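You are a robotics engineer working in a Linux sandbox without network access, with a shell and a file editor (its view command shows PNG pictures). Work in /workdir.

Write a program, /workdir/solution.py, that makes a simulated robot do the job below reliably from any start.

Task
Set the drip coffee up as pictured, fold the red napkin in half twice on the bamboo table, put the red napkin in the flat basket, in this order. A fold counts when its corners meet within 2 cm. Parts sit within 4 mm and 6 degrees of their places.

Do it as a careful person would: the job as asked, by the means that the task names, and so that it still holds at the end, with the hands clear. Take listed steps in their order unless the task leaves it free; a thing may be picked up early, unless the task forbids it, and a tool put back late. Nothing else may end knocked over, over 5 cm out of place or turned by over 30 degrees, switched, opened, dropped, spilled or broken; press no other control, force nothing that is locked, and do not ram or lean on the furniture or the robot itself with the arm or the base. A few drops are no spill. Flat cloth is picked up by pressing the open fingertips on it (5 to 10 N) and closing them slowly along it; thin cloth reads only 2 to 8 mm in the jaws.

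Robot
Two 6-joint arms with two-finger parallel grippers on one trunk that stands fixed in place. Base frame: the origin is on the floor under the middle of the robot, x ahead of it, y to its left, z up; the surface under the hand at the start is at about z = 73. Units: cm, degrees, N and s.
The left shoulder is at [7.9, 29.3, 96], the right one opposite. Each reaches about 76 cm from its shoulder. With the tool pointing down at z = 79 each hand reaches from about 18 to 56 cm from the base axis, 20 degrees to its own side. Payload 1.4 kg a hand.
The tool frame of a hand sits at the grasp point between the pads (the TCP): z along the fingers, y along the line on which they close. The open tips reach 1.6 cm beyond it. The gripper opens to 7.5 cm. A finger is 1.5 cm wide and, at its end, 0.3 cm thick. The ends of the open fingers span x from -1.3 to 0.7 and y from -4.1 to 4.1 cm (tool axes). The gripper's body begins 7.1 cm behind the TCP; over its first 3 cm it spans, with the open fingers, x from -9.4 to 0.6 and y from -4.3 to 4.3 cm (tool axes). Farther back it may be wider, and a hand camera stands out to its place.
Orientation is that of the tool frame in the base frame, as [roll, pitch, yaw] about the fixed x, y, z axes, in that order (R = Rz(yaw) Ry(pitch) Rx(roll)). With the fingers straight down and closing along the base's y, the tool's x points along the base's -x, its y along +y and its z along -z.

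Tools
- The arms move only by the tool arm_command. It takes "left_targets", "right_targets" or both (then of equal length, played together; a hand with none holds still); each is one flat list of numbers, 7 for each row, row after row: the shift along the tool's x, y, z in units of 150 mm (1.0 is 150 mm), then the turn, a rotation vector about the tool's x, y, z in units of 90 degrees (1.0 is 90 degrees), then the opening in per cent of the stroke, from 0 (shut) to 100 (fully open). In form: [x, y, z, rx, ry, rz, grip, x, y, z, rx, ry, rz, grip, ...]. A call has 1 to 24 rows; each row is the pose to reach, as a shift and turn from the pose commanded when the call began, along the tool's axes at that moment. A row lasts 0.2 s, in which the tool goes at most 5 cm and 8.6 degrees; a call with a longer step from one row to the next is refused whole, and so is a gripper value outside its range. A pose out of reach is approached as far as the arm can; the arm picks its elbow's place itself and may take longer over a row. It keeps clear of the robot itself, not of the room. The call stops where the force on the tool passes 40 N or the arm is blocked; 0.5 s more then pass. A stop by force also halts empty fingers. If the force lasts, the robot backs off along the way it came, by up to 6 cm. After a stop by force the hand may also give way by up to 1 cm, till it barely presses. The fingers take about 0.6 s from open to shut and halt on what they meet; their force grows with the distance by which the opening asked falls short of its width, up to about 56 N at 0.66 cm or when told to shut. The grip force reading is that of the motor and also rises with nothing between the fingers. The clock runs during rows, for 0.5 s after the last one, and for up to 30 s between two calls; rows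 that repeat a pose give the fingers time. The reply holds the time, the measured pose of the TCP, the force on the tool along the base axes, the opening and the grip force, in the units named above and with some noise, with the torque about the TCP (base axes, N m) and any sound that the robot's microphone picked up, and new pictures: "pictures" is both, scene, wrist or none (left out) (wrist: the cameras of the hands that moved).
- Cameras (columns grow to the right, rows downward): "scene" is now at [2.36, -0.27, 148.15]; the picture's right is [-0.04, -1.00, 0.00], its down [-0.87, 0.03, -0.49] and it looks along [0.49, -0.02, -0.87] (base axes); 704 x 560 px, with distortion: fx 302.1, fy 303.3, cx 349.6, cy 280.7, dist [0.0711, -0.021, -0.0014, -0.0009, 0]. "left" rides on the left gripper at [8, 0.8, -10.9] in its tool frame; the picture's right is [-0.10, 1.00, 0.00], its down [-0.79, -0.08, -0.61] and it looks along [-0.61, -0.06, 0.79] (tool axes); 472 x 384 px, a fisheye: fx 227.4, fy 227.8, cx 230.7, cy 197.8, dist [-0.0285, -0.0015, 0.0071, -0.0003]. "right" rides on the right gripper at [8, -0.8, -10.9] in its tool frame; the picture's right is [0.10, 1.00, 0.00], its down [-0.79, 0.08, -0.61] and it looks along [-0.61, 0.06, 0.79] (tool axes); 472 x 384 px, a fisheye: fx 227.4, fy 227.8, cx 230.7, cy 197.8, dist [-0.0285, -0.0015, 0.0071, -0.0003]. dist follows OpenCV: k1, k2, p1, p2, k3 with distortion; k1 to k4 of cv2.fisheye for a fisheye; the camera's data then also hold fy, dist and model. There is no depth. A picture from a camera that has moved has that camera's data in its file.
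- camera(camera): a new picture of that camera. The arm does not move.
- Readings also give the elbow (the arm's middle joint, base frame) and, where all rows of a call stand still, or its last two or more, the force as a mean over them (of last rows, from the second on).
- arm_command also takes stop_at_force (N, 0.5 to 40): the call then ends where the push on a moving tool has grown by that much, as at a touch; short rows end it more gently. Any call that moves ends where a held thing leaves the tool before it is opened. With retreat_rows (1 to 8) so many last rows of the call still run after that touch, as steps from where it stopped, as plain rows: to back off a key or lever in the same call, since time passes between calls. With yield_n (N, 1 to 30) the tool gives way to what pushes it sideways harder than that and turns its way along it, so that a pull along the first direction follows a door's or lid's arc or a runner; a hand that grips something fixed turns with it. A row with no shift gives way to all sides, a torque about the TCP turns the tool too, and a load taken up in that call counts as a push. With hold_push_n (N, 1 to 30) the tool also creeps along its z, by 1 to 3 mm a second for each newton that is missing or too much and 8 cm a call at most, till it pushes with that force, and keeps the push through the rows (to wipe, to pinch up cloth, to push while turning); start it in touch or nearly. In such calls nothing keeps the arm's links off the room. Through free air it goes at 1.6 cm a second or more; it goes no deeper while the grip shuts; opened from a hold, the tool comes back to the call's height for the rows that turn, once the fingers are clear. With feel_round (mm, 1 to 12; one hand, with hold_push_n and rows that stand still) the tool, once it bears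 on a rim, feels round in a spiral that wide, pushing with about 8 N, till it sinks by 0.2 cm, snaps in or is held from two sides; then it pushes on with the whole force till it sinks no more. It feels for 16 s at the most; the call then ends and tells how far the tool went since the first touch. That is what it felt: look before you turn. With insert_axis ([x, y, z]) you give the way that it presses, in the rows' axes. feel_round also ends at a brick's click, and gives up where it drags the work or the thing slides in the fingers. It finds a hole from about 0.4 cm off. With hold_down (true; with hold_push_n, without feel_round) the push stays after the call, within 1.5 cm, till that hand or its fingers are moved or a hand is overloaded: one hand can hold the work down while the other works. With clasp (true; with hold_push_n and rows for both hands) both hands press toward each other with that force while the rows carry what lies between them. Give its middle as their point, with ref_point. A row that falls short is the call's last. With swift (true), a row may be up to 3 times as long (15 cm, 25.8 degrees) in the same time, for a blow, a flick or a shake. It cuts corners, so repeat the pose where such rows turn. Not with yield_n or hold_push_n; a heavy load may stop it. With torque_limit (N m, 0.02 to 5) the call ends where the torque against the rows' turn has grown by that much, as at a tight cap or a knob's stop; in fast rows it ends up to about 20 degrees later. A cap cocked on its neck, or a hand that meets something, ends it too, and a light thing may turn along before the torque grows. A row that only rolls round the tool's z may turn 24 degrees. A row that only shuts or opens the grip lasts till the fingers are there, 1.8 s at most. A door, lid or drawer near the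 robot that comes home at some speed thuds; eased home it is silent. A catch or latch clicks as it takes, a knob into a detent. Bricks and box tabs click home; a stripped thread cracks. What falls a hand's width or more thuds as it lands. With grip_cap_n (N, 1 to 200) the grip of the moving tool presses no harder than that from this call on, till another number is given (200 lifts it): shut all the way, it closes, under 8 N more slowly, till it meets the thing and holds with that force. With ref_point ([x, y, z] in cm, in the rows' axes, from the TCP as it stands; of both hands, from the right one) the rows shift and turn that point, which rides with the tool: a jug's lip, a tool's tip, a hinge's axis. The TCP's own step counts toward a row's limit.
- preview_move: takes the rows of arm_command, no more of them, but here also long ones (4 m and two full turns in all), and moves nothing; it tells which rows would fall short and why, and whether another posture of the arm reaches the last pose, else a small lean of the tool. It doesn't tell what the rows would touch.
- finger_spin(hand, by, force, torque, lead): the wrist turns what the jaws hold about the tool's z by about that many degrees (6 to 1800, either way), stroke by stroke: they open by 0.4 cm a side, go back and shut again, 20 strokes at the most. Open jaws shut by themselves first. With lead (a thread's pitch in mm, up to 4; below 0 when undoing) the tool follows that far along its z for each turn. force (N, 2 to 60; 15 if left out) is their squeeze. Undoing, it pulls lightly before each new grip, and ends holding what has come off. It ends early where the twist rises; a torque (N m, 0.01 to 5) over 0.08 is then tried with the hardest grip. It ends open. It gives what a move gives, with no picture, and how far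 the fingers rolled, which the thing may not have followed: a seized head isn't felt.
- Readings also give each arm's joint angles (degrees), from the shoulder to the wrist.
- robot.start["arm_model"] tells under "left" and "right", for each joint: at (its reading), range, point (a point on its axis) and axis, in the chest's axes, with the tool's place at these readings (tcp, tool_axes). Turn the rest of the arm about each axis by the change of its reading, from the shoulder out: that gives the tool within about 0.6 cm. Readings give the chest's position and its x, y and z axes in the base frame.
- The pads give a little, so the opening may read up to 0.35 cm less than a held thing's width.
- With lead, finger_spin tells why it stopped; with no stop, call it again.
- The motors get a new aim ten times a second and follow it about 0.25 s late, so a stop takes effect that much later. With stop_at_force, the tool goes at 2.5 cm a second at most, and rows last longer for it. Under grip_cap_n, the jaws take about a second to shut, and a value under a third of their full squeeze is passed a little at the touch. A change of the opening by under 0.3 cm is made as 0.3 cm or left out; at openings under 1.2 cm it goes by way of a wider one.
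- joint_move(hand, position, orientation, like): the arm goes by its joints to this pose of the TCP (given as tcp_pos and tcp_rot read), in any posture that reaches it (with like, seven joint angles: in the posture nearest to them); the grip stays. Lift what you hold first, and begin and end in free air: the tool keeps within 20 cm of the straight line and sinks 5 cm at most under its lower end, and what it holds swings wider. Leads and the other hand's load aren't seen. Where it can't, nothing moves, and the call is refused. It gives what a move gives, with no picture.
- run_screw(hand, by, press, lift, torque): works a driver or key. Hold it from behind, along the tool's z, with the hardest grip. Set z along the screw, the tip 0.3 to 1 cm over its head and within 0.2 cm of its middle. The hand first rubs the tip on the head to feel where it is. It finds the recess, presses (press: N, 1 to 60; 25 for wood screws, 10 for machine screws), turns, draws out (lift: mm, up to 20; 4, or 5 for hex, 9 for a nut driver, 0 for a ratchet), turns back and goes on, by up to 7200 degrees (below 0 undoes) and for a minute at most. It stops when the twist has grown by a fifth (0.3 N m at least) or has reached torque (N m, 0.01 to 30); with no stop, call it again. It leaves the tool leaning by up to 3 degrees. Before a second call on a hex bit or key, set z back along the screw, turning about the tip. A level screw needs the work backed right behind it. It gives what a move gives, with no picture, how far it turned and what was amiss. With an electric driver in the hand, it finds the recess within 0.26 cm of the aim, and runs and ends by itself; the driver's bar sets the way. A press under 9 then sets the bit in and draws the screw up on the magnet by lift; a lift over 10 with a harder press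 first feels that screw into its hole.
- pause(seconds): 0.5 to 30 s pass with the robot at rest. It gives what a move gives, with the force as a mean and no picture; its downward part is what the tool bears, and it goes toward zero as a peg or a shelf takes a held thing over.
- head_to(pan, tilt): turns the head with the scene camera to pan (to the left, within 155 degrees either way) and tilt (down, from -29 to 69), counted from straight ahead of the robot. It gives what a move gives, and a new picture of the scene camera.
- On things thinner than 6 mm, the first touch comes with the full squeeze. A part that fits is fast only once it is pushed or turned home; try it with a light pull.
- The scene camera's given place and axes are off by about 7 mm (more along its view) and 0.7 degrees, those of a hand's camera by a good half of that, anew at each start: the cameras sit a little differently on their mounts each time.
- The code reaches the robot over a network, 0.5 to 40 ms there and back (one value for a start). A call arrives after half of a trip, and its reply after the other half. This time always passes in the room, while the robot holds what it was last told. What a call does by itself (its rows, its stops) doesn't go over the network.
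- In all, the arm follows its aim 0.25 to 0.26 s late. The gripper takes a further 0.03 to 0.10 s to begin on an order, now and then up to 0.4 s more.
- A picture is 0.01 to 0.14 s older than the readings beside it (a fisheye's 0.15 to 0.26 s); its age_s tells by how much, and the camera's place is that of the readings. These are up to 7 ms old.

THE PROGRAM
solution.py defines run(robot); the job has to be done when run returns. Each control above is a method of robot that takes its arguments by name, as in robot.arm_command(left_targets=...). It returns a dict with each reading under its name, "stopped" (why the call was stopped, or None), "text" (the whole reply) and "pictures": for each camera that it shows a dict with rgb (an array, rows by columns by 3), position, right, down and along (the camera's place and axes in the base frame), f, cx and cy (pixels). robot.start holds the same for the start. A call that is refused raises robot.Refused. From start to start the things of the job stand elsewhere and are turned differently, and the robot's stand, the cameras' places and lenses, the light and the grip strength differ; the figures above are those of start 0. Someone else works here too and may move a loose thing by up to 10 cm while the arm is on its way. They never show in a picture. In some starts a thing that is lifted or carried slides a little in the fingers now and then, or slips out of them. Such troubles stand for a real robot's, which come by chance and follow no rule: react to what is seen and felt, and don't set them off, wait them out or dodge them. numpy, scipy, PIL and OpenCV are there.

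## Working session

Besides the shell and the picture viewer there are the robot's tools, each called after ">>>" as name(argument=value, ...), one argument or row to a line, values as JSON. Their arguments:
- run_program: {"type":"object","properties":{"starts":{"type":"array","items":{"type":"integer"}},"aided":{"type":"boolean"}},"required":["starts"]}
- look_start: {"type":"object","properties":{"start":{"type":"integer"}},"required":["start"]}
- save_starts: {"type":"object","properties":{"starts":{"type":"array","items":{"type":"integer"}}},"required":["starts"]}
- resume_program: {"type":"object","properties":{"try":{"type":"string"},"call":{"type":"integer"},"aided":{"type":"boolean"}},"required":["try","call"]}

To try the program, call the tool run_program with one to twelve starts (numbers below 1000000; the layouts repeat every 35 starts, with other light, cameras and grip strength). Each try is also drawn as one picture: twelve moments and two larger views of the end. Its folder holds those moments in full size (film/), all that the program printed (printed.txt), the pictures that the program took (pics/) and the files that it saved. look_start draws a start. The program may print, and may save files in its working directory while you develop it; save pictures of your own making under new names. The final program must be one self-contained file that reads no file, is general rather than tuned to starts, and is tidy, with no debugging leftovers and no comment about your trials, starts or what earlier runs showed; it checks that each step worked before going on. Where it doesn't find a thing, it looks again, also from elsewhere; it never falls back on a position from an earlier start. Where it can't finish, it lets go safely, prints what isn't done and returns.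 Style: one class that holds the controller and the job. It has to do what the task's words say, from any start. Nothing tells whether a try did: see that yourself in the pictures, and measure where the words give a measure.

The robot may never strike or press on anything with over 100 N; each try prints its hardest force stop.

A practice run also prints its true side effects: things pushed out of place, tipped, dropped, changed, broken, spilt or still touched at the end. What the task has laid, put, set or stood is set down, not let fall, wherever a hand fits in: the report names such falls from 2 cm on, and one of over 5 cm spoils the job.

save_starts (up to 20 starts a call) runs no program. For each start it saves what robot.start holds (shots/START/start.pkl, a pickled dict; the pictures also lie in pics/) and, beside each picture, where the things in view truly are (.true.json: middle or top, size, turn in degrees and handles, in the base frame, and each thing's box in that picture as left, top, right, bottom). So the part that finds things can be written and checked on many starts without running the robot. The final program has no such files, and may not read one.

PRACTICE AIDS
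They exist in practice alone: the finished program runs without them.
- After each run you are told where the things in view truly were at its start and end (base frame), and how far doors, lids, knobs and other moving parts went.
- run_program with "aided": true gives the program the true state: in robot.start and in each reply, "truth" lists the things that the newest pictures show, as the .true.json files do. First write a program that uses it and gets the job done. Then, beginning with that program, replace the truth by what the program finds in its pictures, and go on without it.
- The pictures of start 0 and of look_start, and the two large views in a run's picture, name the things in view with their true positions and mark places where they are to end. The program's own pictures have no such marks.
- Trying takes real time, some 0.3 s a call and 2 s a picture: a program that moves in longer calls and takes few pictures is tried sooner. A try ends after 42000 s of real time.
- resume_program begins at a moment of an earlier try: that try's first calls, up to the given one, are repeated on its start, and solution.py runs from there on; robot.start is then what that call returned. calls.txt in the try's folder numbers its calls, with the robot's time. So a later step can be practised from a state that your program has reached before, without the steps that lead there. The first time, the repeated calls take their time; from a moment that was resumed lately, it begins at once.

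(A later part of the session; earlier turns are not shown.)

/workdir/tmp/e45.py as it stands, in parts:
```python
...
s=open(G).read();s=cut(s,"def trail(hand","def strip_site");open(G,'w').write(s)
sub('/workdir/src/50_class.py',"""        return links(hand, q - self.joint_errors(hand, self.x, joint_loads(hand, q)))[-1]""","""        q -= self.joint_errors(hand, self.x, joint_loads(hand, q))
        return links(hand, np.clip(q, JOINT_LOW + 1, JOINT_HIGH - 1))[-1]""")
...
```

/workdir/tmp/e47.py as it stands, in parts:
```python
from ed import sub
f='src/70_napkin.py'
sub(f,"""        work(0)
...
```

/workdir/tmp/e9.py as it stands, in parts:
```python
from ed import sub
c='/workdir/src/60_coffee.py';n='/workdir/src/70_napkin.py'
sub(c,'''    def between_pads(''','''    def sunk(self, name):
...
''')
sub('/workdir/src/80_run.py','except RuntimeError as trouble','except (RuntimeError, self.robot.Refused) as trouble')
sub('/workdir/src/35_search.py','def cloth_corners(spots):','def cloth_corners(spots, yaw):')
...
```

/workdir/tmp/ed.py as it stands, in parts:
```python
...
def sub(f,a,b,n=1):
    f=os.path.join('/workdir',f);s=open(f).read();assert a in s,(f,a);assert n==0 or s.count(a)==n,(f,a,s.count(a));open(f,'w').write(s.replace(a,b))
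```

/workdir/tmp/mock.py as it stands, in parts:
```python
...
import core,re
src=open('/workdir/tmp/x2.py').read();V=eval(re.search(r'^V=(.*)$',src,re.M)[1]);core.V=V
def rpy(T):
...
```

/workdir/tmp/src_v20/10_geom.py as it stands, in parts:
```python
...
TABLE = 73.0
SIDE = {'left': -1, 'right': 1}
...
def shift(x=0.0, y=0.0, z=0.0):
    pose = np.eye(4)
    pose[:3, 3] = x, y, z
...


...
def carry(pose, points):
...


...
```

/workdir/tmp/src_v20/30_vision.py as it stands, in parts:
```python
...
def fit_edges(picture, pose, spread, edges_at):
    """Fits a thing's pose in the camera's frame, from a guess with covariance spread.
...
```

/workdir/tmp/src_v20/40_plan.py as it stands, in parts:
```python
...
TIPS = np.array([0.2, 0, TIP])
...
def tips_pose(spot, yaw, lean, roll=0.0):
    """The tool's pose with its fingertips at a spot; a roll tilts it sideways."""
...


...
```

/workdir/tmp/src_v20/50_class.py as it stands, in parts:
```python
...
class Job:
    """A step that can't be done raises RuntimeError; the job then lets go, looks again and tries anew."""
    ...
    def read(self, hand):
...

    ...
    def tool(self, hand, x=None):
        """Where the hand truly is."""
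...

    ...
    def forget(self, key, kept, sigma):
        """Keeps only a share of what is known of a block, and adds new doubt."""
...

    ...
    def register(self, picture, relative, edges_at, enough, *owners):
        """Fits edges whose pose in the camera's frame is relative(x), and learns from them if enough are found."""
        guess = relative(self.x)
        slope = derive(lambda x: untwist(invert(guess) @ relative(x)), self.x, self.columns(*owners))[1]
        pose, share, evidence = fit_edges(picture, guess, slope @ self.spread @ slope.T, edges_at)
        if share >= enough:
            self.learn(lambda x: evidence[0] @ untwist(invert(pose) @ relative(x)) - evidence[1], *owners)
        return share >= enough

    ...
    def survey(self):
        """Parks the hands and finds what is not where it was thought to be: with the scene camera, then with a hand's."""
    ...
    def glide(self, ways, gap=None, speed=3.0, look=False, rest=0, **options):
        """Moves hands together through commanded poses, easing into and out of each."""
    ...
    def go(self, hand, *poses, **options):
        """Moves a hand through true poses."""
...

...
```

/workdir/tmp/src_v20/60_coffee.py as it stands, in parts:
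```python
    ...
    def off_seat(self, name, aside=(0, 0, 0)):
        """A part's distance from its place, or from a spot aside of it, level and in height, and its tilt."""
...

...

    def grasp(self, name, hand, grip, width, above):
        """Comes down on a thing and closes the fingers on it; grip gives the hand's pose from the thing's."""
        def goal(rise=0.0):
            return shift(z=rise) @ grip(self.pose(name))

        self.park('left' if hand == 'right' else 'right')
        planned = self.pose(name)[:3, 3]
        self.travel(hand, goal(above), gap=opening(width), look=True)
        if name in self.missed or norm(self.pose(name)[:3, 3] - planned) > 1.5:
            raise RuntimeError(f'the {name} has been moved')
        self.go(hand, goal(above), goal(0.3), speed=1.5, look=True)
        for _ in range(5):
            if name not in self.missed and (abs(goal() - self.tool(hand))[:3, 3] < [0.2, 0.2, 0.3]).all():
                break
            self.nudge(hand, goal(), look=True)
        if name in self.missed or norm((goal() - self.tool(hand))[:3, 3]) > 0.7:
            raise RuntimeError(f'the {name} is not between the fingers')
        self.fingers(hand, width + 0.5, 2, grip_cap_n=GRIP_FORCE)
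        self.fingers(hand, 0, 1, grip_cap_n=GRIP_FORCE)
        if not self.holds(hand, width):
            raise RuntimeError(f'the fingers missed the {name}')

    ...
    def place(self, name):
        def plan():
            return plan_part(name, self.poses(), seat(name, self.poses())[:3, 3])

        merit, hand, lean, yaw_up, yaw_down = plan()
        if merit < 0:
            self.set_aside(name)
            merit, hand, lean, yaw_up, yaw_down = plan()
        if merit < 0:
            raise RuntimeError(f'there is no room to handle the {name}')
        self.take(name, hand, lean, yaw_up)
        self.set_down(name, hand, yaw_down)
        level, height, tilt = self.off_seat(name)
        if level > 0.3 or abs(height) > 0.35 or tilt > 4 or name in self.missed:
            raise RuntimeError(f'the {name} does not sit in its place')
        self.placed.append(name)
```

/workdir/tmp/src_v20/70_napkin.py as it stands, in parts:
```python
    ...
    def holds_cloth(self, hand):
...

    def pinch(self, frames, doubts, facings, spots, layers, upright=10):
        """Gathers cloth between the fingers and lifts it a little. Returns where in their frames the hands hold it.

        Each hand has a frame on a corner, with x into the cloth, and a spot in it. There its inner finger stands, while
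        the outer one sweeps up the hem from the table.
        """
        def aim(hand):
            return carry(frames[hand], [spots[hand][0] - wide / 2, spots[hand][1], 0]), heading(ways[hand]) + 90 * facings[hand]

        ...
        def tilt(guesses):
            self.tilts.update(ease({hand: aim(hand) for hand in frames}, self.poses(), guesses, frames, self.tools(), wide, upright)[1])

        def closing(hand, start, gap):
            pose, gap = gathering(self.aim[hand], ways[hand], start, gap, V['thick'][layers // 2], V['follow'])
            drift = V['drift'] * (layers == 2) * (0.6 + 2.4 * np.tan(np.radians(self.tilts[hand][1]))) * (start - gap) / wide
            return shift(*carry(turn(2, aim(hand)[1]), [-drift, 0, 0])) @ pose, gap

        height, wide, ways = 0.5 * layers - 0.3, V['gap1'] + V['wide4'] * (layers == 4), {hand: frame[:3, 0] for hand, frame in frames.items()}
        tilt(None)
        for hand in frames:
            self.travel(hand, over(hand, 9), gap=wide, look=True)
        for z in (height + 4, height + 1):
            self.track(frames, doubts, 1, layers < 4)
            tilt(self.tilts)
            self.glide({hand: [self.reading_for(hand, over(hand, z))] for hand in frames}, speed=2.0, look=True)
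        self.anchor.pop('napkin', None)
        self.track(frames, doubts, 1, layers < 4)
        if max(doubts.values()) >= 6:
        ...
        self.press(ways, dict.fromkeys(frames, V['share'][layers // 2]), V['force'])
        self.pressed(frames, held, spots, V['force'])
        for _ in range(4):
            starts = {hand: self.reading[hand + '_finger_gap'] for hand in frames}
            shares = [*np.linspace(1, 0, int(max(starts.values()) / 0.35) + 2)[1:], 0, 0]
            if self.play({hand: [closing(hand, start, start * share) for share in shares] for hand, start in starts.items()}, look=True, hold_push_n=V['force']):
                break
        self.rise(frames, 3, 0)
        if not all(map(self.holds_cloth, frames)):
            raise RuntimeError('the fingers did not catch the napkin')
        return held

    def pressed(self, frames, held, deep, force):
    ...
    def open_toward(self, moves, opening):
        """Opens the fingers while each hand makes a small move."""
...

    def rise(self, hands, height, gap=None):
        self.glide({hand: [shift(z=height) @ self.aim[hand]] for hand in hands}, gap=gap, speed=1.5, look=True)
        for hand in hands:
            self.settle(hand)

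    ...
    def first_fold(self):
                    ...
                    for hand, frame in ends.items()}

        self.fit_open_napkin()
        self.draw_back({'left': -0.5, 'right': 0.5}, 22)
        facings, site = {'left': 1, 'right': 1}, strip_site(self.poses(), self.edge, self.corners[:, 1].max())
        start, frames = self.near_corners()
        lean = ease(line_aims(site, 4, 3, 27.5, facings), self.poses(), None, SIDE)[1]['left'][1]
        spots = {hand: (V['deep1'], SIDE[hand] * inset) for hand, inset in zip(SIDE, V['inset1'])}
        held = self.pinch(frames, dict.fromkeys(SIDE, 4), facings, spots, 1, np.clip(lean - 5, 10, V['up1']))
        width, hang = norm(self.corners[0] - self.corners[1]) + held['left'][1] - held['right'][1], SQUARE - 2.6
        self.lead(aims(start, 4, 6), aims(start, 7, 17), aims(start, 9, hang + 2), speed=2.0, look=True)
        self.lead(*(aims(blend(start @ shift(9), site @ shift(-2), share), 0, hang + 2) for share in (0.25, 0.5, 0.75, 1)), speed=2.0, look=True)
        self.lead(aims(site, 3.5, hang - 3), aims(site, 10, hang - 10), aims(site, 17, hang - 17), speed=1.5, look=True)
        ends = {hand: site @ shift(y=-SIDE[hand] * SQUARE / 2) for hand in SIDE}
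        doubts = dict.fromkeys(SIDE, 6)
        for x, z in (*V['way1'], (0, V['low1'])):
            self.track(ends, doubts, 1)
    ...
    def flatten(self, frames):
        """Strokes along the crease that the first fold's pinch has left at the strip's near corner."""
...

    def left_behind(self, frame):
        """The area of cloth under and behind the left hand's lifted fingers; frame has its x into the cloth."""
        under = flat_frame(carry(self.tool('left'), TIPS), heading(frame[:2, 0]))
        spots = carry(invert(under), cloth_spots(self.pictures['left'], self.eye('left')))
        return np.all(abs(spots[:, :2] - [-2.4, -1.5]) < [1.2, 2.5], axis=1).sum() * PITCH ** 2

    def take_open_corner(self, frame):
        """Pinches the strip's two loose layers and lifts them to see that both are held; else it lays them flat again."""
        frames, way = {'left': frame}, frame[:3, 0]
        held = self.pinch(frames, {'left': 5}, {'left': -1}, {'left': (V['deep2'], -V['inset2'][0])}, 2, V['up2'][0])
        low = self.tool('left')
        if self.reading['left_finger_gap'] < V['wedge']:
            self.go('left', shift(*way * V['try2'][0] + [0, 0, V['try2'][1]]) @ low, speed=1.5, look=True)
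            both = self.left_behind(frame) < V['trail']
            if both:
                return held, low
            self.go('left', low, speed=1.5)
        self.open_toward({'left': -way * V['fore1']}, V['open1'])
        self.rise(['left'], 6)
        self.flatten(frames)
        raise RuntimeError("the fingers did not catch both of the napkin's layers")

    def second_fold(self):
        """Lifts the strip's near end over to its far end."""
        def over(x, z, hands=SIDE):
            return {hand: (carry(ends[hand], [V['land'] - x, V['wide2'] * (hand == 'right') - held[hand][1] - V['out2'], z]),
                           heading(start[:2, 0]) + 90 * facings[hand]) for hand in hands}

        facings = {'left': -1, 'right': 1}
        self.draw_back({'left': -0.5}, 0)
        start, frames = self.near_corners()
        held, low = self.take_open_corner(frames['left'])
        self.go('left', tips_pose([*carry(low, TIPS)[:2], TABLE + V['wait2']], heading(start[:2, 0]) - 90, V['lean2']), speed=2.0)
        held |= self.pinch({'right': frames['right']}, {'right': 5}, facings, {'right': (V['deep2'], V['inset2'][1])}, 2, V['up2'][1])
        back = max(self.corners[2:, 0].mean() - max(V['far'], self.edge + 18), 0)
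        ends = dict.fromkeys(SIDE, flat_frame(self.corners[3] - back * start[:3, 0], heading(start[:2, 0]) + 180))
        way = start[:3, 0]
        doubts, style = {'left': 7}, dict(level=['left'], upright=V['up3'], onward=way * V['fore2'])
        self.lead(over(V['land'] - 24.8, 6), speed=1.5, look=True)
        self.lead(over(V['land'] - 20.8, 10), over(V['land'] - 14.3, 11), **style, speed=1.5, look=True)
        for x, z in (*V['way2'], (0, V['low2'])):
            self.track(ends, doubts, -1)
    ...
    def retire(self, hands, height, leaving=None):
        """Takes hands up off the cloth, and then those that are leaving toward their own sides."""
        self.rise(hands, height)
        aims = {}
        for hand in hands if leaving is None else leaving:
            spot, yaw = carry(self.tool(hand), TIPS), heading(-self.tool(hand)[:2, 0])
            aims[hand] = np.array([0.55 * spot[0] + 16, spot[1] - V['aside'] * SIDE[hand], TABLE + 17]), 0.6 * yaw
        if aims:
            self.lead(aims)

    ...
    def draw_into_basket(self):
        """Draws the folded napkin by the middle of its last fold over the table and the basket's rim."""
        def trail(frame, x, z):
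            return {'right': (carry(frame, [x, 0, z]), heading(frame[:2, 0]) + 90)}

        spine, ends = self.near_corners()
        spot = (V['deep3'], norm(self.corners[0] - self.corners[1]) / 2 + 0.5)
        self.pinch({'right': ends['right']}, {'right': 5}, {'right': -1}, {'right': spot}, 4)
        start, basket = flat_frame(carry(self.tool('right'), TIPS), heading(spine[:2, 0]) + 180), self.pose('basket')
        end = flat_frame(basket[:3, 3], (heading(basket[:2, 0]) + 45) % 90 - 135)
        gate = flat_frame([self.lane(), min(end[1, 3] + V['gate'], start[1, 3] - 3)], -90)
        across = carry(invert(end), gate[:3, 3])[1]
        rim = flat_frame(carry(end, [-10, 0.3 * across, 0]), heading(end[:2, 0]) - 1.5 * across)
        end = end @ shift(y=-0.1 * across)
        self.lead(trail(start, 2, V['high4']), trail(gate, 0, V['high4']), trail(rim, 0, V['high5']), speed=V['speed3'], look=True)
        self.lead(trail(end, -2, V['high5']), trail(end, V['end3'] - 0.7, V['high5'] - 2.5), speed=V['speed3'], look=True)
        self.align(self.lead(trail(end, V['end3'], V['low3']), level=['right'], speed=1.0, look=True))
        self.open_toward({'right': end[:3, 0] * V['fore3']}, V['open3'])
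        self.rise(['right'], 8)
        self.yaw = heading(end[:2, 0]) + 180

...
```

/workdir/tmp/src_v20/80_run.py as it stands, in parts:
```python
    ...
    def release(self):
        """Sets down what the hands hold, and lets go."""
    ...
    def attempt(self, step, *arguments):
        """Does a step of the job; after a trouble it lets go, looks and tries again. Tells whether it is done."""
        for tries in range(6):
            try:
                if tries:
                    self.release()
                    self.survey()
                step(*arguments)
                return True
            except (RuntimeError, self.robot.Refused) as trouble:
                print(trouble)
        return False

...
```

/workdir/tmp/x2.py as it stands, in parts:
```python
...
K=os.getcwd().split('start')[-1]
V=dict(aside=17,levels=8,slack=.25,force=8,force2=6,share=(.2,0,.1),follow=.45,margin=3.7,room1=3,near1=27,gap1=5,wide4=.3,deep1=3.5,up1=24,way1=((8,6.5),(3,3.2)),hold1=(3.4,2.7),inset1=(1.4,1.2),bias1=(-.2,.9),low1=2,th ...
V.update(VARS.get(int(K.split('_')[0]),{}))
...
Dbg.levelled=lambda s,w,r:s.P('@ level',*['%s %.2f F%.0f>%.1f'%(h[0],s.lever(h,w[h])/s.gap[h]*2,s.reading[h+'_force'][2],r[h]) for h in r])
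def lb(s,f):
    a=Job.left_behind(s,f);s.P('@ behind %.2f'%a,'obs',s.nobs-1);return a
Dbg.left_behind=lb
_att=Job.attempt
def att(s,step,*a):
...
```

```bash
cd /workdir; cat > tmp/e48.py <<'E'
from ed import sub
import re
N='src/70_napkin.py'
sub(N,"""    def pinch(self, frames, doubts, facings, spots, layers, upright=10):""","""    def pinch(self, frames, facings, spots, layers, upright=10, retries=2):""")
sub(N,"""        while
""","",0) if 0 else None
sub(N,"""        tilt(None)
        for hand in frames:""","""        doubts = dict.fromkeys(frames, 4 if layers == 1 else 5)
        tilt(None)
        for hand in frames:""")
sub(N,"""        if not all(map(self.holds_cloth, frames)):
            raise RuntimeError('the fingers did not catch the napkin')
        return held
""","""        empty = {hand: frame for hand, frame in frames.items() if not self.holds_cloth(hand)}
        if empty and not retries:
            raise RuntimeError('the fingers did not catch the napkin')
        return held | self.pinch(empty, facings, spots, layers, upright, retries - 1) if empty else held
""")
sub(N,"self.pinch(frames, dict.fromkeys(SIDE, 4), facings, spots, 1,","self.pinch(frames, facings, spots, 1,")
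sub(N,"self.pinch({'right': frames['right']}, {'right': 5}, facings,","self.pinch({'right': frames['right']}, facings,")
sub(N,"self.pinch({'right': ends['right']}, {'right': 5}, {'right': -1},","self.pinch({'right': ends['right']}, {'right': -1},")
s=open('/workdir/'+N).read()
a=s.index("    def left_behind(self");b=s.index("    def second_fold(self)")
s=s[:a]+'''    def take_open_corner(self, frame):
        """Pinches the strip's two loose layers. Where they stand across the jaws and keep them open, it lays them flat again."""
        frames = {'left': frame}
        held = self.pinch(frames, {'left': -1}, {'left': (V['deep2'], -V['inset2'][0])}, 2, V['up2'][0])
        if self.reading['left_finger_gap'] < V['wedge']:
            return held
        self.open_toward({'left': -frame[:3, 0] * V['fore1']}, V['open1'])
        self.rise(['left'], 6)
        self.flatten(frames)
        raise RuntimeError("the fingers did not catch both of the napkin's layers")

'''+s[b:]
open('/workdir/'+N,'w').write(s)
sub(N,"""        held, low = self.take_open_corner(frames['left'])
        self.go('left', tips_pose([*carry(low, TIPS)[:2], TABLE""","""        held = self.take_open_corner(frames['left'])
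        self.go('left', tips_pose([*carry(self.tool('left'), TIPS)[:2], TABLE""")
C='src/60_coffee.py'
sub(C,"""    def grasp(self, name""","""    def sighted(self, name, hand):
        \"\"\"Whether a thing is where it is thought to be; if the hand's last picture missed it, it looks from higher up.\"\"\"
        if name in self.missed:
            self.go(hand, shift(z=6) @ self.tool(hand), speed=2.0, look=True)
        return name not in self.missed

    def grasp(self, name""")
sub(C,"        if name in self.missed or norm(self.pose(name)[:3, 3] - planned) > 1.5:","        if not self.sighted(name, hand) or norm(self.pose(name)[:3, 3] - planned) > 1.5:")
sub(C,"            if name not in self.missed and (abs(goal()","            if (abs(goal()")
sub(C,"        if name in self.missed or norm((goal() - self.tool(hand))[:3, 3]) > 0.7:","        if norm((goal() - self.tool(hand))[:3, 3]) > 0.7:")
sub(C,"""        level, height, tilt = self.off_seat(name)
        if level > 0.3 or abs(height) > 0.35 or tilt > 4 or name in self.missed:""","""        if not self.sighted(name, hand) or (np.abs(self.off_seat(name)) > [0.3, 0.35, 4]).any():""")
sub('src/50_class.py',"""        pose, share, evidence = fit_edges(picture, guess, slope @ self.spread @ slope.T, edges_at)
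""","""        spread = slope @ self.spread @ slope.T
        pose, share, evidence = fit_edges(picture, guess, spread, edges_at)
        if enough - 0.15 < share < enough + 0.15:
            freer = fit_edges(picture, guess, 5 * spread, edges_at)
            if freer[1] > share + 0.25:
                pose, share, evidence = freer
""")
sub('src/80_run.py',"""                    self.release()
                    self.survey()
""","""                    self.release()
                    for hand in SIDE:
                        self.forget((hand, 'offset'), 1, np.full(6, 0.5))
                    self.survey()
""")
s=open('/workdir/tmp/x2.py').read()
a=s.index("def lb(s,f)");b=s.index("_att=Job.attempt")
s=s[:a]+s[b:]
for x,y in (("hold1=(3.4,2.7)","hold1=(3.7,2.95)"),("bias1=(-.2,.9)","bias1=(-.25,.85)"),("out2=0,","out2=.2,"),("land=3.1","land=2.8"),("margin=3.7","margin=4.2"),("try2=(1,4),trail=.8,",""),("pat2=1,","")):
    assert x in s,x
    s=s.replace(x,y)
open('/workdir/tmp/x2.py','w').write(s)
open('/workdir/tmp/vars.py','w').write("\nVARS={k:dict(coffee=1,cap=900) for k in range(800,1100)}\n")
E
cd tmp; cat ed.py; python3 e48.py; cd ..; ./build.sh dbg vars x2; cd tmp; python3 mock.py 6 24 1 3 8 10 11 13 20 26 28 33 2>&1 | cut -c1-330
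```

```text
import os
def sub(f,a,b,n=1):
    f=os.path.join('/workdir',f);s=open(f).read();assert a in s,(f,a);assert n==0 or s.count(a)==n,(f,a,s.count(a));open(f,'w').write(s.replace(a,b))
6 t196 n91  | first  at [44. 11.] th10 | secon  | stow   p[[0,14,0],[0,14,0]] [[-13,21,0],[4,11,0]] t[[0,4,0]] p[[0,8,0]] p[[-0,20,0]] a[[-0,6,0],[-1,48,2]] a[[-0,6,0],[-1,48,2]] a[[-0,6,0],[-1,48,2]] [[-6,44,4]] [[0,6,0]] t[[0,4,0]] sw[38. -5.] p[[-0,10,0]] [[-0,10,0]]
24 t197 n92  | first  at [54. 13.] th10 | secon  | stow   p[[9,20,0],[4,19,0]] [[-22,40,-0],[11,33,0]] t[[0,4,0]] p[[0,8,0]] p[[-0,20,0]] a[[0,7,0],[0,47,0]] a[[0,7,0],[0,47,0]] a[[0,7,0],[0,47,1]] [[-2,47,3]] [[0,6,0]] t[[0,4,0]] sw[45.  0.] p[[-0,10,0]] [[-1,22,-0]]
1 t197 n93  | first llee 1.0 pinch>travel at [49. 15.] th10 | secon room 0.0 retire>rise | stow   p[[-0,22,0],[-5,26,0]] [[-7,29,0],[4,23,0]] t[[0,4,0]] p[[0,8,0]] p[[-0,20,0]] a[[0,6,0],[1,48,-1]] a[[1,6,0],[1,48,-1]] a[[1,6,0],[1,48,-1]] [[1,48,-0]] [[-0,6,0]] t[[0,4,0]] sw[43. -2.] p[[-0,10,0]] [[-0,10,0]]
3 t196 n92  | first  at [49. 15.] th10 | secon room 0.1 retire>rise | stow   p[[0,21,0],[0,21,0]] [[-7,28,0],[4,23,0]] t[[0,4,0]] p[[0,8,0]] p[[-0,20,0]] a[[0,6,0],[1,48,-1]] a[[1,6,0],[1,48,-1]] a[[1,6,0],[1,48,-1]] [[1,48,-0]] [[-0,6,0]] t[[0,4,0]] sw[43. -2.] p[[-0,10,0]] [[-0,10,0]]
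8 t195 n91  | first  at [41. 13.] th10 | secon  | stow   p[[-5,7,0],[-0,8,0]] [[-11,15,0],[1,5,0]] t[[0,4,0]] p[[1,8,0]] p[[-0,20,0]] a[[-0,6,-0],[-1,48,4]] a[[-1,6,0],[-2,47,3]] a[[-3,11,0],[-14,49,-12]] [[-22,45,-23]] [[0,6,0]] t[[0,4,0]] sw[33. -5.] p[[-0,10,0]] [[-0,10,0]]
10 t196 n91  | first  at [49. 23.] th10 | secon  | stow   p[[0,21,0],[0,21,0]] [[-8,31,-0],[15,25,0]] t[[0,4,0]] p[[0,8,0]] p[[-0,20,0]] a[[0,6,0],[1,48,-1]] a[[1,6,0],[1,48,-1]] a[[1,6,0],[1,48,-1]] [[1,48,-0]] [[-0,6,0]] t[[0,4,0]] sw[45.  0.] p[[-0,10,0]] [[-0,10,0]]
11 t195 n90  | first  at [44. 22.] th10 | secon  | stow   p[[-0,20,0],[-0,19,0]] [[-4,29,0],[8,17,0]] t[[0,4,0]] p[[0,8,0]] p[[-0,20,0]] a[[-0,6,-0],[-1,48,2]] a[[-0,6,0],[-1,48,2]] a[[-0,6,0],[-0,48,2]] [[-12,44,6]] [[0,6,0]] t[[0,4,0]] sw[38. -5.] p[[-0,10,0]] [[-0,10,0]]
13 t196 n89  | first  at [49. 25.] th10 | secon  | stow   p[[0,21,0],[0,21,0]] [[-8,31,0],[21,29,0]] t[[0,4,0]] p[[0,8,0]] p[[-0,20,0]] a[[0,6,0],[1,48,-1]] a[[1,6,0],[1,48,-1]] a[[1,6,0],[1,48,-1]] [[-10,47,6]] [[-0,6,0]] t[[0,4,0]] sw[40. -5.] p[[-0,10,0]] [[-0,10,0]]
20 t207 n97  | first  at [44. 20.] th10 | secon  | stow   t[[0,4,0],[0,15,0]] p[[0,19,0],[0,19,0]] [[-9,23,0],[11,12,0]] t[[0,4,0]] p[[0,8,0]] p[[-0,20,0]] a[[-1,6,0],[-2,48,3]] a[[-1,6,0],[-1,48,3]] a[[-0,6,0],[-2,48,3]] [[-15,44,8]] [[-0,6,0]] t[[0,4,0]] sw[37. -5.] p[[-0,10,0]] [[-0,10,0]]
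26 t208 n97  | first  at [44. 11.] th10 | secon  | stow   t[[2,7,-0],[-2,7,0]] p[[0,17,0],[0,17,0]] [[-13,21,0],[4,11,0]] t[[0,4,0]] p[[0,8,0]] p[[-0,20,0]] a[[-0,6,0],[-1,48,2]] a[[-0,6,0],[-1,48,2]] a[[-0,6,0],[-1,48,2]] [[-13,45,5]] [[0,6,0]] t[[0,4,0]] sw[38. -5.] p[[-0,10,0]] [[-0,10,0]]
28 t197 n91  | first  at [49. 27.] th10 | secon  | stow   p[[0,22,0],[0,22,0]] [[-9,30,0],[23,33,0]] t[[0,4,0]] p[[0,8,0]] p[[-0,20,0]] a[[0,6,0],[1,48,-1]] a[[1,6,0],[1,48,-1]] a[[1,6,0],[1,48,-1]] [[-0,48,-2]] [[-0,6,0]] t[[0,4,0]] sw[44. -1.] p[[-0,10,0]] [[-1,20,0]]
33 t195 n91  | first  at [44. 11.] th10 | secon room -0.2 retire>rise | stow   p[[-0,14,0],[-0,14,0]] [[-13,21,0],[3,11,0]] t[[0,4,0]] p[[0,8,0]] p[[-0,20,0]] a[[-0,6,0],[-1,48,2]] a[[-0,6,0],[-1,48,2]] a[[-0,6,0],[-1,48,2]] [[-0,48,2]] [[-0,6,0]] t[[0,4,0]] sw[41. -4.] p[[-0,10,0]] [[-0,10,0]]
```

```bash
cd /workdir; cat > tmp/e48b.py <<'E'
from ed import sub
N='src/70_napkin.py'
sub(N,"""    def rise(self, hands, height, gap=None):
        self.glide({hand: [shift(z=height) @ self.aim[hand]] for hand in hands}, gap=gap, speed=1.5, look=True)""",
"""    def rise(self, hands, height, gap=None, back=0.0):
        \"\"\"Lifts hands, and draws them back along their lean by a share of the height.\"\"\"
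        self.glide({hand: [shift(*self.aim[hand][:2, 2] * -back * height, height) @ self.aim[hand]] for hand in hands}, gap=gap, speed=1.5, look=True)""")
sub(N,"""        self.rise(hands, height)
        aims = {}""","""        self.rise(hands, height, back=0.5)
        aims = {}""")
E
cd tmp; python3 e48b.py; cd ..; ./build.sh dbg vars x2; cd tmp; python3 mock.py 1 33 8 2>&1 | cut -c1-130
```

```text
1 t197 n93  | first llee 1.0 pinch>travel at [49. 15.] th10 | secon  | stow   p[[-0,22,0],[-5,26,0]] [[-7,29,0],[4,23,0]] t[[0,4,0
33 t194 n91  | first  at [44. 11.] th10 | secon  | stow   p[[-0,14,0],[-0,14,0]] [[-13,21,0],[3,11,0]] t[[0,4,0]] p[[0,8,0]] p[[-0
8 t195 n91  | first  at [41. 13.] th10 | secon  | stow   p[[-5,7,0],[-0,8,0]] [[-11,15,0],[1,5,0]] t[[0,4,0]] p[[1,8,0]] p[[-0,20,
```

>>> run_program(
  starts=[846,864,1051,1053,1058,1060,1061,1063,1070,1076,1078,1083],
  aided=true,
)

```text
start 846: the program ran to its end; ended at 568 s after 241 calls; force stops 0; side effects: none; picture: runs/048_start846/film.png
truly, at the start (base frame, cm): coffee server middle [56.1, -22.8, 73.9], turned -94.0 degrees; small tumbler middle [38.5, -13.8, 76.9], turned -152.0 degrees; phin cup middle [31.0, -23.6, 76.0], turned -172.0 degrees; phin press middle [29.7, -13.2, 75.0], turned -174.0 degrees; phin lid middle [42.5, -23.5, 74.5], turned -86.0 degrees; milk pot middle [33.9, -31.6, 75.3], turned -95.0 degrees; small tea cup middle [42.5, -32.3, 75.1], turned -91.0 degrees; red napkin middle [45.2, 7.6, 73.0], its own corners [[29.3, 23.1, 73.1], [29.8, -7.2, 73.1], [60.2, -7.3, 73.1], [59.6, 23.0, 73.1]], 100% lying open; bamboo table top [60.0, 21.5, 73.0], turned -90.0 degrees; guest basket top [42.6, -47.4, 73.4], turned -85.0 degrees;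 flat basket middle [42.6, -47.4, 74.2], turned -85.0 degrees
truly, at the end (base frame, cm): coffee server middle [56.1, -22.8, 73.9], turned -94.0 degrees; small tumbler middle [56.4, -19.0, 78.1], turned -167.0 degrees; phin cup middle [56.5, -19.1, 84.5], turned 138.0 degrees; phin lid middle [56.5, -19.0, 88.4], turned -84.0 degrees; milk pot middle [59.4, -27.8, 76.5], turned 20.0 degrees; small tea cup middle [52.2, -27.3, 76.3], turned -55.0 degrees; red napkin middle [42.0, -46.3, 73.9], its own corners [[34.6, -38.5, 74.2], [34.4, -40.5, 74.1], [34.5, -41.0, 74.1], [34.4, -39.2, 73.5]], 27% lying open; bamboo table top [60.0, 21.5, 73.0], turned -90.0 degrees; guest basket top [42.6, -47.4, 73.4], turned -85.0 degrees; flat basket middle [42.6, -47.4, 74.2], turned -85.0 degrees; teal t-shirt middle [51.6, 50.5, 73.2], its own corners (two of the hem, then the upper outer ends) [[29.7, 32.3, 73.2], [27.3, 65.5, 73.2], [61.3, 76.5, 73.3], [64.8, 26.2, 73.3]], the middle of its top edge [71.8, 52.0, 73.2], 100% lying open

start 864: the program ran to its end; ended at 600 s after 264 calls; force stops 0; side effects: none; picture: runs/048_start864/film.png
truly, at the start (base frame, cm): coffee server middle [66.7, -19.1, 73.9], turned -71.0 degrees; small tumbler middle [49.9, -10.5, 76.9], turned -77.0 degrees; phin cup middle [42.3, -23.3, 76.0], turned -22.0 degrees; phin press middle [41.0, -7.0, 75.0], turned 117.0 degrees; phin lid middle [52.0, -19.9, 74.5], turned -87.0 degrees; milk pot middle [43.3, -32.1, 75.3], turned 171.0 degrees; small tea cup middle [52.2, -26.9, 75.1], turned -88.0 degrees; red napkin middle [56.1, 10.9, 73.0], its own corners [[42.6, 28.5, 73.1], [38.7, -1.5, 73.1], [68.7, -6.0, 73.1], [72.6, 24.0, 73.1]], 100%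 lying open; bamboo table top [70.0, 26.5, 73.0], turned -90.0 degrees; guest basket top [58.1, -43.0, 73.4], turned -87.0 degrees; flat basket middle [58.1, -43.0, 74.2], turned -87.0 degrees
truly, at the end (base frame, cm): coffee server middle [63.7, -19.2, 73.9], turned -95.0 degrees; small tumbler middle [64.1, -15.5, 78.1], turned -88.0 degrees; phin cup middle [64.1, -15.5, 84.5], turned -18.0 degrees; phin lid middle [64.0, -15.6, 88.4], turned -86.0 degrees; milk pot middle [66.9, -24.3, 76.5], turned -140.0 degrees; small tea cup middle [59.7, -23.7, 76.3], turned -66.0 degrees; red napkin middle [58.6, -41.4, 73.8], its own corners [[50.1, -34.3, 73.5], [52.7, -33.7, 74.5], [51.8, -35.8, 74.2], [51.5, -33.9, 73.5]], 27% lying open; bamboo table top [70.0, 26.5, 73.0], turned -90.0 degrees; guest basket top [58.1, -43.0, 73.4], turned -87.0 degrees

start 1051: the program ran to its end; ended at 524 s after 228 calls; force stops 0; side effects: none; picture: runs/048_start1051/film.png
truly, at the start (base frame, cm): coffee server middle [61.7, -20.1, 73.9], turned -80.0 degrees; small tumbler middle [44.4, -10.0, 76.9], turned -99.0 degrees; phin cup middle [39.4, -19.6, 76.0], turned -87.0 degrees; phin press middle [34.0, -7.3, 75.0], turned -93.0 degrees; phin lid middle [48.2, -19.2, 74.5], turned -87.0 degrees; milk pot middle [39.4, -28.5, 75.3], turned -84.0 degrees; small tea cup middle [48.8, -27.9, 75.1], turned -84.0 degrees; red napkin middle [52.0, 11.3, 73.0], its own corners [[34.8, 25.3, 73.1], [38.0, -4.8, 73.1], [68.2, -2.1, 73.1], [65.0, 27.9, 73.1]], 100% lying open; bamboo table top [65.0, 26.5, 73.0], turned -90.0 degrees; guest basket top [48.1, -43.2, 73.4], turned -91.0 degrees; flat basket middle [48.1, -43.2, 74.2], turned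 -91.0 degrees
truly, at the end (base frame, cm): coffee server middle [61.7, -20.1, 73.9], turned -80.0 degrees; small tumbler middle [61.1, -16.6, 78.1], turned -114.0 degrees; phin cup middle [61.2, -16.6, 84.5], turned -90.0 degrees; phin lid middle [61.3, -16.6, 88.4], turned -87.0 degrees; milk pot middle [66.1, -24.3, 76.5], turned -2.0 degrees; small tea cup middle [59.1, -25.5, 76.3], turned -42.0 degrees; red napkin middle [47.9, -43.1, 73.9], its own corners [[41.1, -35.8, 73.6], [41.7, -36.1, 73.7], [40.6, -36.5, 73.7], [39.9, -36.1, 73.5]], 27% lying open; bamboo table top [65.0, 26.5, 73.0], turned -90.0 degrees; guest basket top [48.1, -43.2, 73.4], turned -91.0 degrees; flat basket middle [48.1, -43.2, 74.2], turned -91.0 degrees; teal t-shirt middle [56.6, 55.5, 73.2], its own corners (two of the hem, then the upper outer ends) [[34.7, 37.3, 73.2], [32.3, 70.5, 73.2], [66.3, 81.5, 73.3], [69.8, 31.2, 73.3]], the middle of its top edge [76.8, 57.0, 73.2], 100% lying open

start 1053: the program ran to its end; ended at 543 s after 239 calls; force stops 0; side effects: none; picture: runs/048_start1053/film.png
truly, at the start (base frame, cm): coffee server middle [61.6, -13.7, 73.9], turned -80.0 degrees; small tumbler middle [47.4, -5.9, 76.9], turned -63.0 degrees; phin cup middle [37.1, -13.2, 76.0], turned -85.0 degrees; phin press middle [37.7, -2.9, 75.0], turned -145.0 degrees; phin lid middle [47.8, -14.0, 74.5], turned -90.0 degrees; milk pot middle [37.3, -22.0, 75.3], turned -95.0 degrees; small tea cup middle [46.6, -21.5, 75.1], turned -89.0 degrees; red napkin middle [50.1, 17.5, 73.0], its own corners [[33.8, 32.6, 73.1], [35.1, 2.3, 73.1], [65.4, 3.0, 73.1], [64.1, 33.3, 73.1]], 100% lying open; bamboo table top [65.0, 31.5, 73.0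], turned -90.0 degrees; guest basket top [53.9, -37.5, 73.4], turned -92.0 degrees; flat basket middle [53.9, -37.5, 74.2], turned -92.0 degrees
truly, at the end (base frame, cm): coffee server middle [61.6, -13.7, 73.9], turned -80.0 degrees; small tumbler middle [61.1, -10.1, 78.1], turned -73.0 degrees; phin cup middle [61.1, -10.2, 84.5], turned -115.0 degrees; phin lid middle [61.1, -10.1, 88.4], turned -91.0 degrees; milk pot middle [66.0, -17.9, 76.5], turned -67.0 degrees; small tea cup middle [58.8, -19.2, 76.3], turned -59.0 degrees; red napkin middle [54.3, -36.8, 73.9], its own corners [[47.4, -28.9, 73.7], [47.6, -30.0, 74.9], [46.8, -32.5, 73.9], [47.3, -28.9, 73.5]], 27% lying open; bamboo table top [65.0, 31.5, 73.0], turned -90.0 degrees; guest basket top [53.9, -37.5, 73.4], turned -92.0 degrees; flat basket middle [53.9, -37.5, 74.2], turned -92.0 degrees

start 1058: the program ran to its end; ended at 905 s after 351 calls; force stops 0; side effects: guest napkin is still touched; picture: runs/048_start1058/film.png
truly, at the start (base frame, cm): coffee server middle [50.9, -15.8, 73.9], turned -81.0 degrees; small tumbler middle [37.6, -4.3, 76.9], turned -104.0 degrees; phin cup middle [27.2, -17.8, 76.0], turned -86.0 degrees; phin press middle [29.3, -6.8, 75.0], turned 15.0 degrees; phin lid middle [38.2, -12.6, 74.5], turned -86.0 degrees; milk pot middle [21.5, -28.7, 75.3], turned -62.0 degrees; small tea cup middle [36.0, -21.8, 75.1], turned -105.0 degrees; red napkin middle [42.7, 15.6, 73.0], its own corners [[26.1, 30.3, 73.1], [28.0, 0.1, 73.1], [58.4, 1.5, 73.1], [56.4, 31.7, 73.1]], 100% lying open; bamboo table top [55.0, 31.5, 73.0], turned -90.0 degrees; guest basket top [37.7, -37.7, 73.4], turned -93.0 degrees; flat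 basket middle [37.7, -37.7, 74.2], turned -93.0 degrees; coffee leaflet middle [71.4, -6.0, 86.3], turned -90.0 degrees
truly, at the end (base frame, cm): coffee server middle [50.9, -15.8, 73.9], turned -81.0 degrees; small tumbler middle [49.1, -4.4, 75.6], turned -61.0 degrees; phin cup middle [28.8, -12.0, 76.2], turned -63.0 degrees; phin press middle [27.2, -4.7, 75.0], turned 10.0 degrees; phin lid middle [40.1, -6.1, 74.5], turned -116.0 degrees; milk pot middle [55.2, -19.9, 76.5], turned -34.0 degrees; small tea cup middle [48.1, -21.2, 76.3], turned -123.0 degrees; red napkin middle [34.5, 11.8, 76.3], its own corners [[43.7, 21.7, 73.2], [30.5, 16.0, 83.9], [30.4, 16.7, 83.9], [42.9, 22.4, 73.1]], 32% lying open; bamboo table top [55.0, 31.5, 73.0], turned -90.0 degrees; guest basket top [37.7, -37.7, 73.4], turned -93.0 degrees; coffee leaflet middle [71.4, -6.0, 86.3], turned -90.0 degrees; flat basket middle [37.7, -37.7, 74.2], turned -93.0 degrees

start 1060: the program ran to its end; ended at 560 s after 238 calls; force stops 0; side effects: none; picture: runs/048_start1060/film.png
truly, at the start (base frame, cm): coffee server middle [65.5, -5.9, 73.9], turned -104.0 degrees; small tumbler middle [48.7, 1.6, 76.9], turned -78.0 degrees; phin cup middle [37.9, -9.3, 76.0], turned -79.0 degrees; phin press middle [35.5, 0.6, 75.0], turned -106.0 degrees; phin lid middle [47.7, -9.4, 74.5], turned -79.0 degrees; milk pot middle [38.7, -17.6, 75.3], turned -77.0 degrees; small tea cup middle [47.5, -17.5, 75.1], turned -91.0 degrees; red napkin middle [48.2, 22.8, 73.0], its own corners [[32.7, 38.7, 73.1], [32.4, 8.4, 73.1], [62.8, 7.6, 73.1], [63.0, 37.8, 73.1]], 100% lying open; bamboo table top [65.0, 36.5, 73.0], turned -90.0 degrees; guest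 basket top [45.8, -32.6, 73.4], turned -92.0 degrees; flat basket middle [45.8, -32.6, 74.2], turned -92.0 degrees
truly, at the end (base frame, cm): coffee server middle [65.5, -6.0, 73.9], turned -104.0 degrees; small tumbler middle [66.5, -2.3, 78.1], turned -73.0 degrees; phin cup middle [66.5, -2.2, 84.5], turned -57.0 degrees; phin lid middle [66.7, -2.2, 88.4], turned -70.0 degrees; milk pot middle [67.8, -11.5, 76.5], turned -101.0 degrees; small tea cup middle [60.8, -9.8, 76.3], turned -118.0 degrees; red napkin middle [45.5, -32.2, 73.9], its own corners [[38.8, -24.0, 73.6], [39.3, -24.5, 74.6], [37.5, -27.0, 74.2], [39.1, -24.3, 73.5]], 27% lying open; bamboo table top [65.0, 36.5, 73.0], turned -90.0 degrees; guest basket top [45.8, -32.6, 73.4], turned -92.0 degrees; flat basket middle [45.8, -32.6, 74.2], turned -92.0 degrees

start 1061: the program ran to its end; ended at 564 s after 246 calls; force stops 0; side effects: none; picture: runs/048_start1061/film.png
truly, at the start (base frame, cm): coffee server middle [55.7, -7.2, 73.9], turned -81.0 degrees; small tumbler middle [39.8, 2.0, 76.9], turned -88.0 degrees; phin cup middle [32.8, -9.4, 76.0], turned -80.0 degrees; phin press middle [29.4, -0.6, 75.0], turned -109.0 degrees; phin lid middle [42.9, -6.5, 74.5], turned -86.0 degrees; milk pot middle [31.7, -18.1, 75.3], turned -116.0 degrees; small tea cup middle [42.1, -16.9, 75.1], turned -22.0 degrees; red napkin middle [42.7, 22.7, 73.0], its own corners [[27.7, 39.0, 73.1], [26.5, 8.8, 73.1], [56.8, 7.1, 73.1], [58.0, 37.3, 73.1]], 100% lying open; bamboo table top [60.0, 36.5, 73.0], turned -90.0 degrees; guest basket top [41.9, -32.8, 73.4], turned -88.0 degrees; flat basket middle [41.9, -32.8, 74.2], turned -88.0 degrees
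truly, at the end (base frame, cm): coffee server middle [55.7, -7.2, 73.9], turned -81.0 degrees; small tumbler middle [55.1, -3.4, 78.1], turned -103.0 degrees; phin cup middle [55.2, -3.5, 84.5], turned -98.0 degrees; phin lid middle [55.1, -3.6, 88.4], turned -90.0 degrees; milk pot middle [60.0, -11.3, 76.5], turned -111.0 degrees; small tea cup middle [52.9, -12.5, 76.3], turned 1.0 degrees; red napkin middle [41.4, -33.3, 73.9], its own corners [[35.6, -25.5, 73.7], [32.2, -28.2, 74.2], [32.3, -29.8, 74.2], [33.5, -27.2, 73.5]], 29% lying open; bamboo table top [60.0, 36.5, 73.0], turned -90.0 degrees; guest basket top [41.9, -32.8, 73.4], turned -88.0 degrees; flat basket middle [41.9, -32.8, 74.2], turned -88.0 degrees

start 1063: the program ran to its end; ended at 621 s after 266 calls; force stops 0; side effects: none; picture: runs/048_start1063/film.png
truly, at the start (base frame, cm): coffee server middle [58.0, -4.6, 73.9], turned -87.0 degrees; small tumbler middle [45.4, 7.3, 76.9], turned -88.0 degrees; phin cup middle [35.3, -3.7, 76.0], turned -54.0 degrees; phin press middle [37.1, 6.1, 75.0], turned -14.0 degrees; phin lid middle [45.4, -2.5, 74.5], turned -7.0 degrees; milk pot middle [35.6, -14.9, 75.3], turned -109.0 degrees; small tea cup middle [45.6, -11.2, 75.1], turned -87.0 degrees; red napkin middle [50.1, 25.9, 73.0], its own corners [[34.6, 41.8, 73.1], [34.3, 11.5, 73.1], [64.7, 10.7, 73.1], [64.9, 40.9, 73.1]], 100% lying open; bamboo table top [65.0, 41.5, 73.0], turned -90.0 degrees; guest basket top [49.9, -29.1, 73.4], turned -90.0 degrees; flat basket middle [49.9, -29.1, 74.2], turned -90.0 degrees
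truly, at the end (base frame, cm): coffee server middle [58.0, -4.6, 73.9], turned -87.0 degrees; small tumbler middle [58.0, -0.9, 78.1], turned -103.0 degrees; phin cup middle [58.0, -0.9, 84.5], turned -67.0 degrees; phin lid middle [58.0, -1.0, 88.4], turned 2.0 degrees; milk pot middle [61.9, -9.3, 76.5], turned -83.0 degrees; small tea cup middle [54.7, -9.6, 76.3], turned -80.0 degrees; red napkin middle [49.4, -28.8, 73.9], its own corners [[42.3, -21.1, 73.6], [43.1, -21.4, 73.8], [41.8, -23.3, 73.6], [42.2, -21.1, 73.5]], 27% lying open; bamboo table top [65.0, 41.5, 73.0], turned -90.0 degrees; guest basket top [49.9, -29.1, 73.4], turned -90.0 degrees; flat basket middle [49.9, -29.1, 74.2], turned -90.0 degrees

start 1070: the program ran to its end; ended at 766 s after 314 calls; force stops 0; side effects: none; picture: runs/048_start1070/film.png
truly, at the start (base frame, cm): coffee server middle [54.5, -9.0, 73.9], turned -90.0 degrees; small tumbler middle [42.9, 0.3, 76.9], turned -83.0 degrees; phin cup middle [33.0, -8.7, 76.0], turned -90.0 degrees; phin press middle [33.2, -0.2, 75.0], turned -136.0 degrees; phin lid middle [43.0, -7.6, 74.5], turned -173.0 degrees; milk pot middle [30.0, -16.5, 75.3], turned 66.0 degrees; small tea cup middle [41.4, -16.0, 75.1], turned -107.0 degrees; red napkin middle [42.8, 20.9, 73.0], its own corners [[28.8, 38.1, 73.1], [25.7, 8.1, 73.1], [55.9, 4.4, 73.1], [58.9, 34.5, 73.1]], 100% lying open; bamboo table top [60.0, 36.5, 73.0], turned -90.0 degrees; guest basket top [37.8, -32.6, 73.4], turned -91.0 degrees; flat basket middle [37.8, -32.6, 74.2], turned -91.0 degrees
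truly, at the end (base frame, cm): coffee server middle [54.5, -9.0, 73.9], turned -90.0 degrees; small tumbler middle [54.5, -5.2, 78.1], turned -95.0 degrees; phin cup middle [54.6, -5.2, 84.5], turned -112.0 degrees; phin lid middle [54.6, -5.1, 88.4], turned -178.0 degrees; milk pot middle [34.4, -20.2, 75.0], turned -94.0 degrees; small tea cup middle [51.0, -13.8, 76.3], turned -69.0 degrees; red napkin middle [37.4, -32.8, 73.9], its own corners [[30.7, -27.0, 73.6], [32.1, -24.5, 74.1], [29.1, -26.3, 73.7], [30.4, -25.2, 73.5]], 29% lying open; bamboo table top [60.0, 36.5, 73.0], turned -90.0 degrees; guest basket top [37.8, -32.6, 73.4], turned -91.0 degrees; flat basket middle [37.8, -32.6, 74.2], turned -91.0 degrees

start 1076: the program ran to its end; ended at 617 s after 268 calls; force stops 0; side effects: none; picture: runs/048_start1076/film.png
truly, at the start (base frame, cm): coffee server middle [55.0, -18.4, 73.9], turned -89.0 degrees; small tumbler middle [39.3, -9.7, 76.9], turned -95.0 degrees; phin cup middle [33.0, -18.7, 76.0], turned -90.0 degrees; phin press middle [30.8, -8.3, 75.0], turned -68.0 degrees; phin lid middle [42.7, -18.6, 74.5], turned -80.0 degrees; milk pot middle [28.8, -34.7, 75.3], turned 38.0 degrees; small tea cup middle [34.2, -26.8, 75.1], turned -85.0 degrees; red napkin middle [41.1, 11.3, 73.0], its own corners [[25.7, 27.3, 73.1], [25.2, -2.9, 73.1], [55.5, -4.1, 73.1], [56.1, 26.2, 73.1]], 100% lying open; bamboo table top [60.0, 26.5, 73.0], turned -90.0 degrees; guest basket top [44.1, -43.2, 73.4], turned -88.0 degrees; flat basket middle [44.1, -43.2, 74.2], turned -88.0 degrees
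truly, at the end (base frame, cm): coffee server middle [55.0, -18.4, 73.9], turned -89.0 degrees; small tumbler middle [54.9, -14.8, 78.1], turned -110.0 degrees; phin cup middle [54.8, -14.8, 84.5], turned -135.0 degrees; phin lid middle [54.8, -14.8, 88.4], turned -80.0 degrees; milk pot middle [58.7, -23.2, 76.5], turned 174.0 degrees; small tea cup middle [51.4, -23.3, 76.3], turned -83.0 degrees; red napkin middle [44.8, -43.4, 73.9], its own corners [[37.5, -36.7, 73.5], [39.0, -35.5, 73.7], [38.1, -36.7, 75.0], [37.0, -36.9, 73.5]], 25% lying open; bamboo table top [60.0, 26.5, 73.0], turned -90.0 degrees; guest basket top [44.1, -43.2, 73.4], turned -88.0 degrees; flat basket middle [44.1, -43.2, 74.2], turned -88.0 degrees; teal t-shirt middle [51.6, 55.5, 73.2], its own corners (two of the hem, then the upper outer ends) [[29.7, 37.3, 73.2], [27.3, 70.5, 73.2], [61.3, 81.5, 73.3], [64.8, 31.2, 73.3]], the middle of its top edge [71.8, 57.0, 73.2], 100% lying open

start 1078: the program ran to its end; ended at 870 s after 381 calls; force stops 0; side effects: guest tea on the floor; picture: runs/048_start1078/film.png
truly, at the start (base frame, cm): coffee server middle [61.9, -2.4, 73.9], turned 81.0 degrees; small tumbler middle [48.8, 5.0, 76.9], turned 93.0 degrees; phin cup middle [36.3, -4.2, 76.0], turned -88.0 degrees; phin press middle [34.5, 7.1, 75.0], turned 144.0 degrees; phin lid middle [45.5, -3.6, 74.5], turned -92.0 degrees; milk pot middle [36.6, -14.9, 75.3], turned -60.0 degrees; small tea cup middle [44.9, -11.9, 75.1], turned -92.0 degrees; red napkin middle [53.8, 27.4, 73.0], its own corners [[38.4, 43.5, 73.1], [37.9, 13.2, 73.1], [68.2, 12.0, 73.1], [68.8, 42.3, 73.1]], 100% lying open; bamboo table top [65.0, 41.5, 73.0],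 turned -90.0 degrees; guest basket top [59.5, -27.6, 73.4], turned -82.0 degrees; flat basket middle [59.5, -27.6, 74.2], turned -82.0 degrees
truly, at the end (base frame, cm): coffee server middle [61.9, -2.4, 73.9], turned 81.0 degrees; small tumbler middle [61.4, -6.1, 78.1], turned 77.0 degrees; phin cup middle [61.4, -6.1, 84.5], turned -105.0 degrees; phin lid middle [61.3, -6.1, 88.4], turned -92.0 degrees; milk pot middle [59.1, 2.8, 76.5], turned -59.0 degrees; small tea cup middle [-27.0, -65.3, 2.1], turned 13.0 degrees; red napkin middle [59.7, -26.9, 73.9], its own corners [[51.7, -20.1, 73.6], [52.1, -20.9, 75.0], [50.7, -24.0, 73.7], [51.8, -20.0, 73.5]], 28% lying open; bamboo table top [65.0, 41.5, 73.0], turned -90.0 degrees; guest basket top [59.5, -27.6, 73.4], turned -82.0 degrees

start 1083: the program ran to its end; ended at 734 s after 326 calls; force stops 0; side effects: none; picture: runs/048_start1083/film.png
truly, at the start (base frame, cm): coffee server middle [60.7, -21.8, 73.9], turned -89.0 degrees; small tumbler middle [39.8, -8.9, 76.9], turned -177.0 degrees; phin cup middle [33.0, -22.6, 76.0], turned -89.0 degrees; phin press middle [30.8, -9.4, 75.0], turned -63.0 degrees; phin lid middle [47.6, -17.5, 74.5], turned -94.0 degrees; milk pot middle [26.6, -32.8, 75.3], turned 9.0 degrees; small tea cup middle [42.1, -28.4, 75.1], turned -89.0 degrees; red napkin middle [48.6, 12.1, 73.0], its own corners [[33.4, 28.2, 73.1], [32.6, -2.0, 73.1], [62.9, -3.4, 73.1], [63.7, 26.8, 73.1]], 100% lying open; bamboo table top [60.0, 26.5, 73.0], turned -90.0 degrees; guest basket top [41.3, -43.1, 73.4], turned -85.0 degrees; flat basket middle [41.3, -43.1, 74.2], turned -85.0 degrees
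truly, at the end (base frame, cm): coffee server middle [60.7, -21.7, 73.9], turned -90.0 degrees; small tumbler middle [60.8, -18.0, 78.1], turned 163.0 degrees; phin cup middle [60.9, -18.0, 84.5], turned -149.0 degrees; phin lid middle [61.0, -17.9, 88.4], turned -96.0 degrees; milk pot middle [64.2, -26.5, 76.5], turned 134.0 degrees; small tea cup middle [57.1, -26.6, 76.3], turned -118.0 degrees; red napkin middle [41.7, -41.2, 73.9], its own corners [[35.2, -34.0, 75.5], [34.9, -34.5, 75.6], [32.5, -37.3, 73.5], [35.0, -34.0, 75.1]], 29% lying open; bamboo table top [60.0, 26.5, 73.0], turned -90.0 degrees; guest basket top [41.3, -43.1, 73.4], turned -85.0 degrees; flat basket middle [41.3, -43.1, 74.2], turned -85.0 degrees; teal t-shirt middle [51.6, 55.5, 73.2], its own corners (two of the hem, then the upper outer ends) [[29.7, 37.3, 73.2], [27.3, 70.5, 73.2], [61.3, 81.5, 73.3], [64.8, 31.2, 73.3]], the middle of its top edge [71.8, 57.0, 73.2], 100% lying open
```

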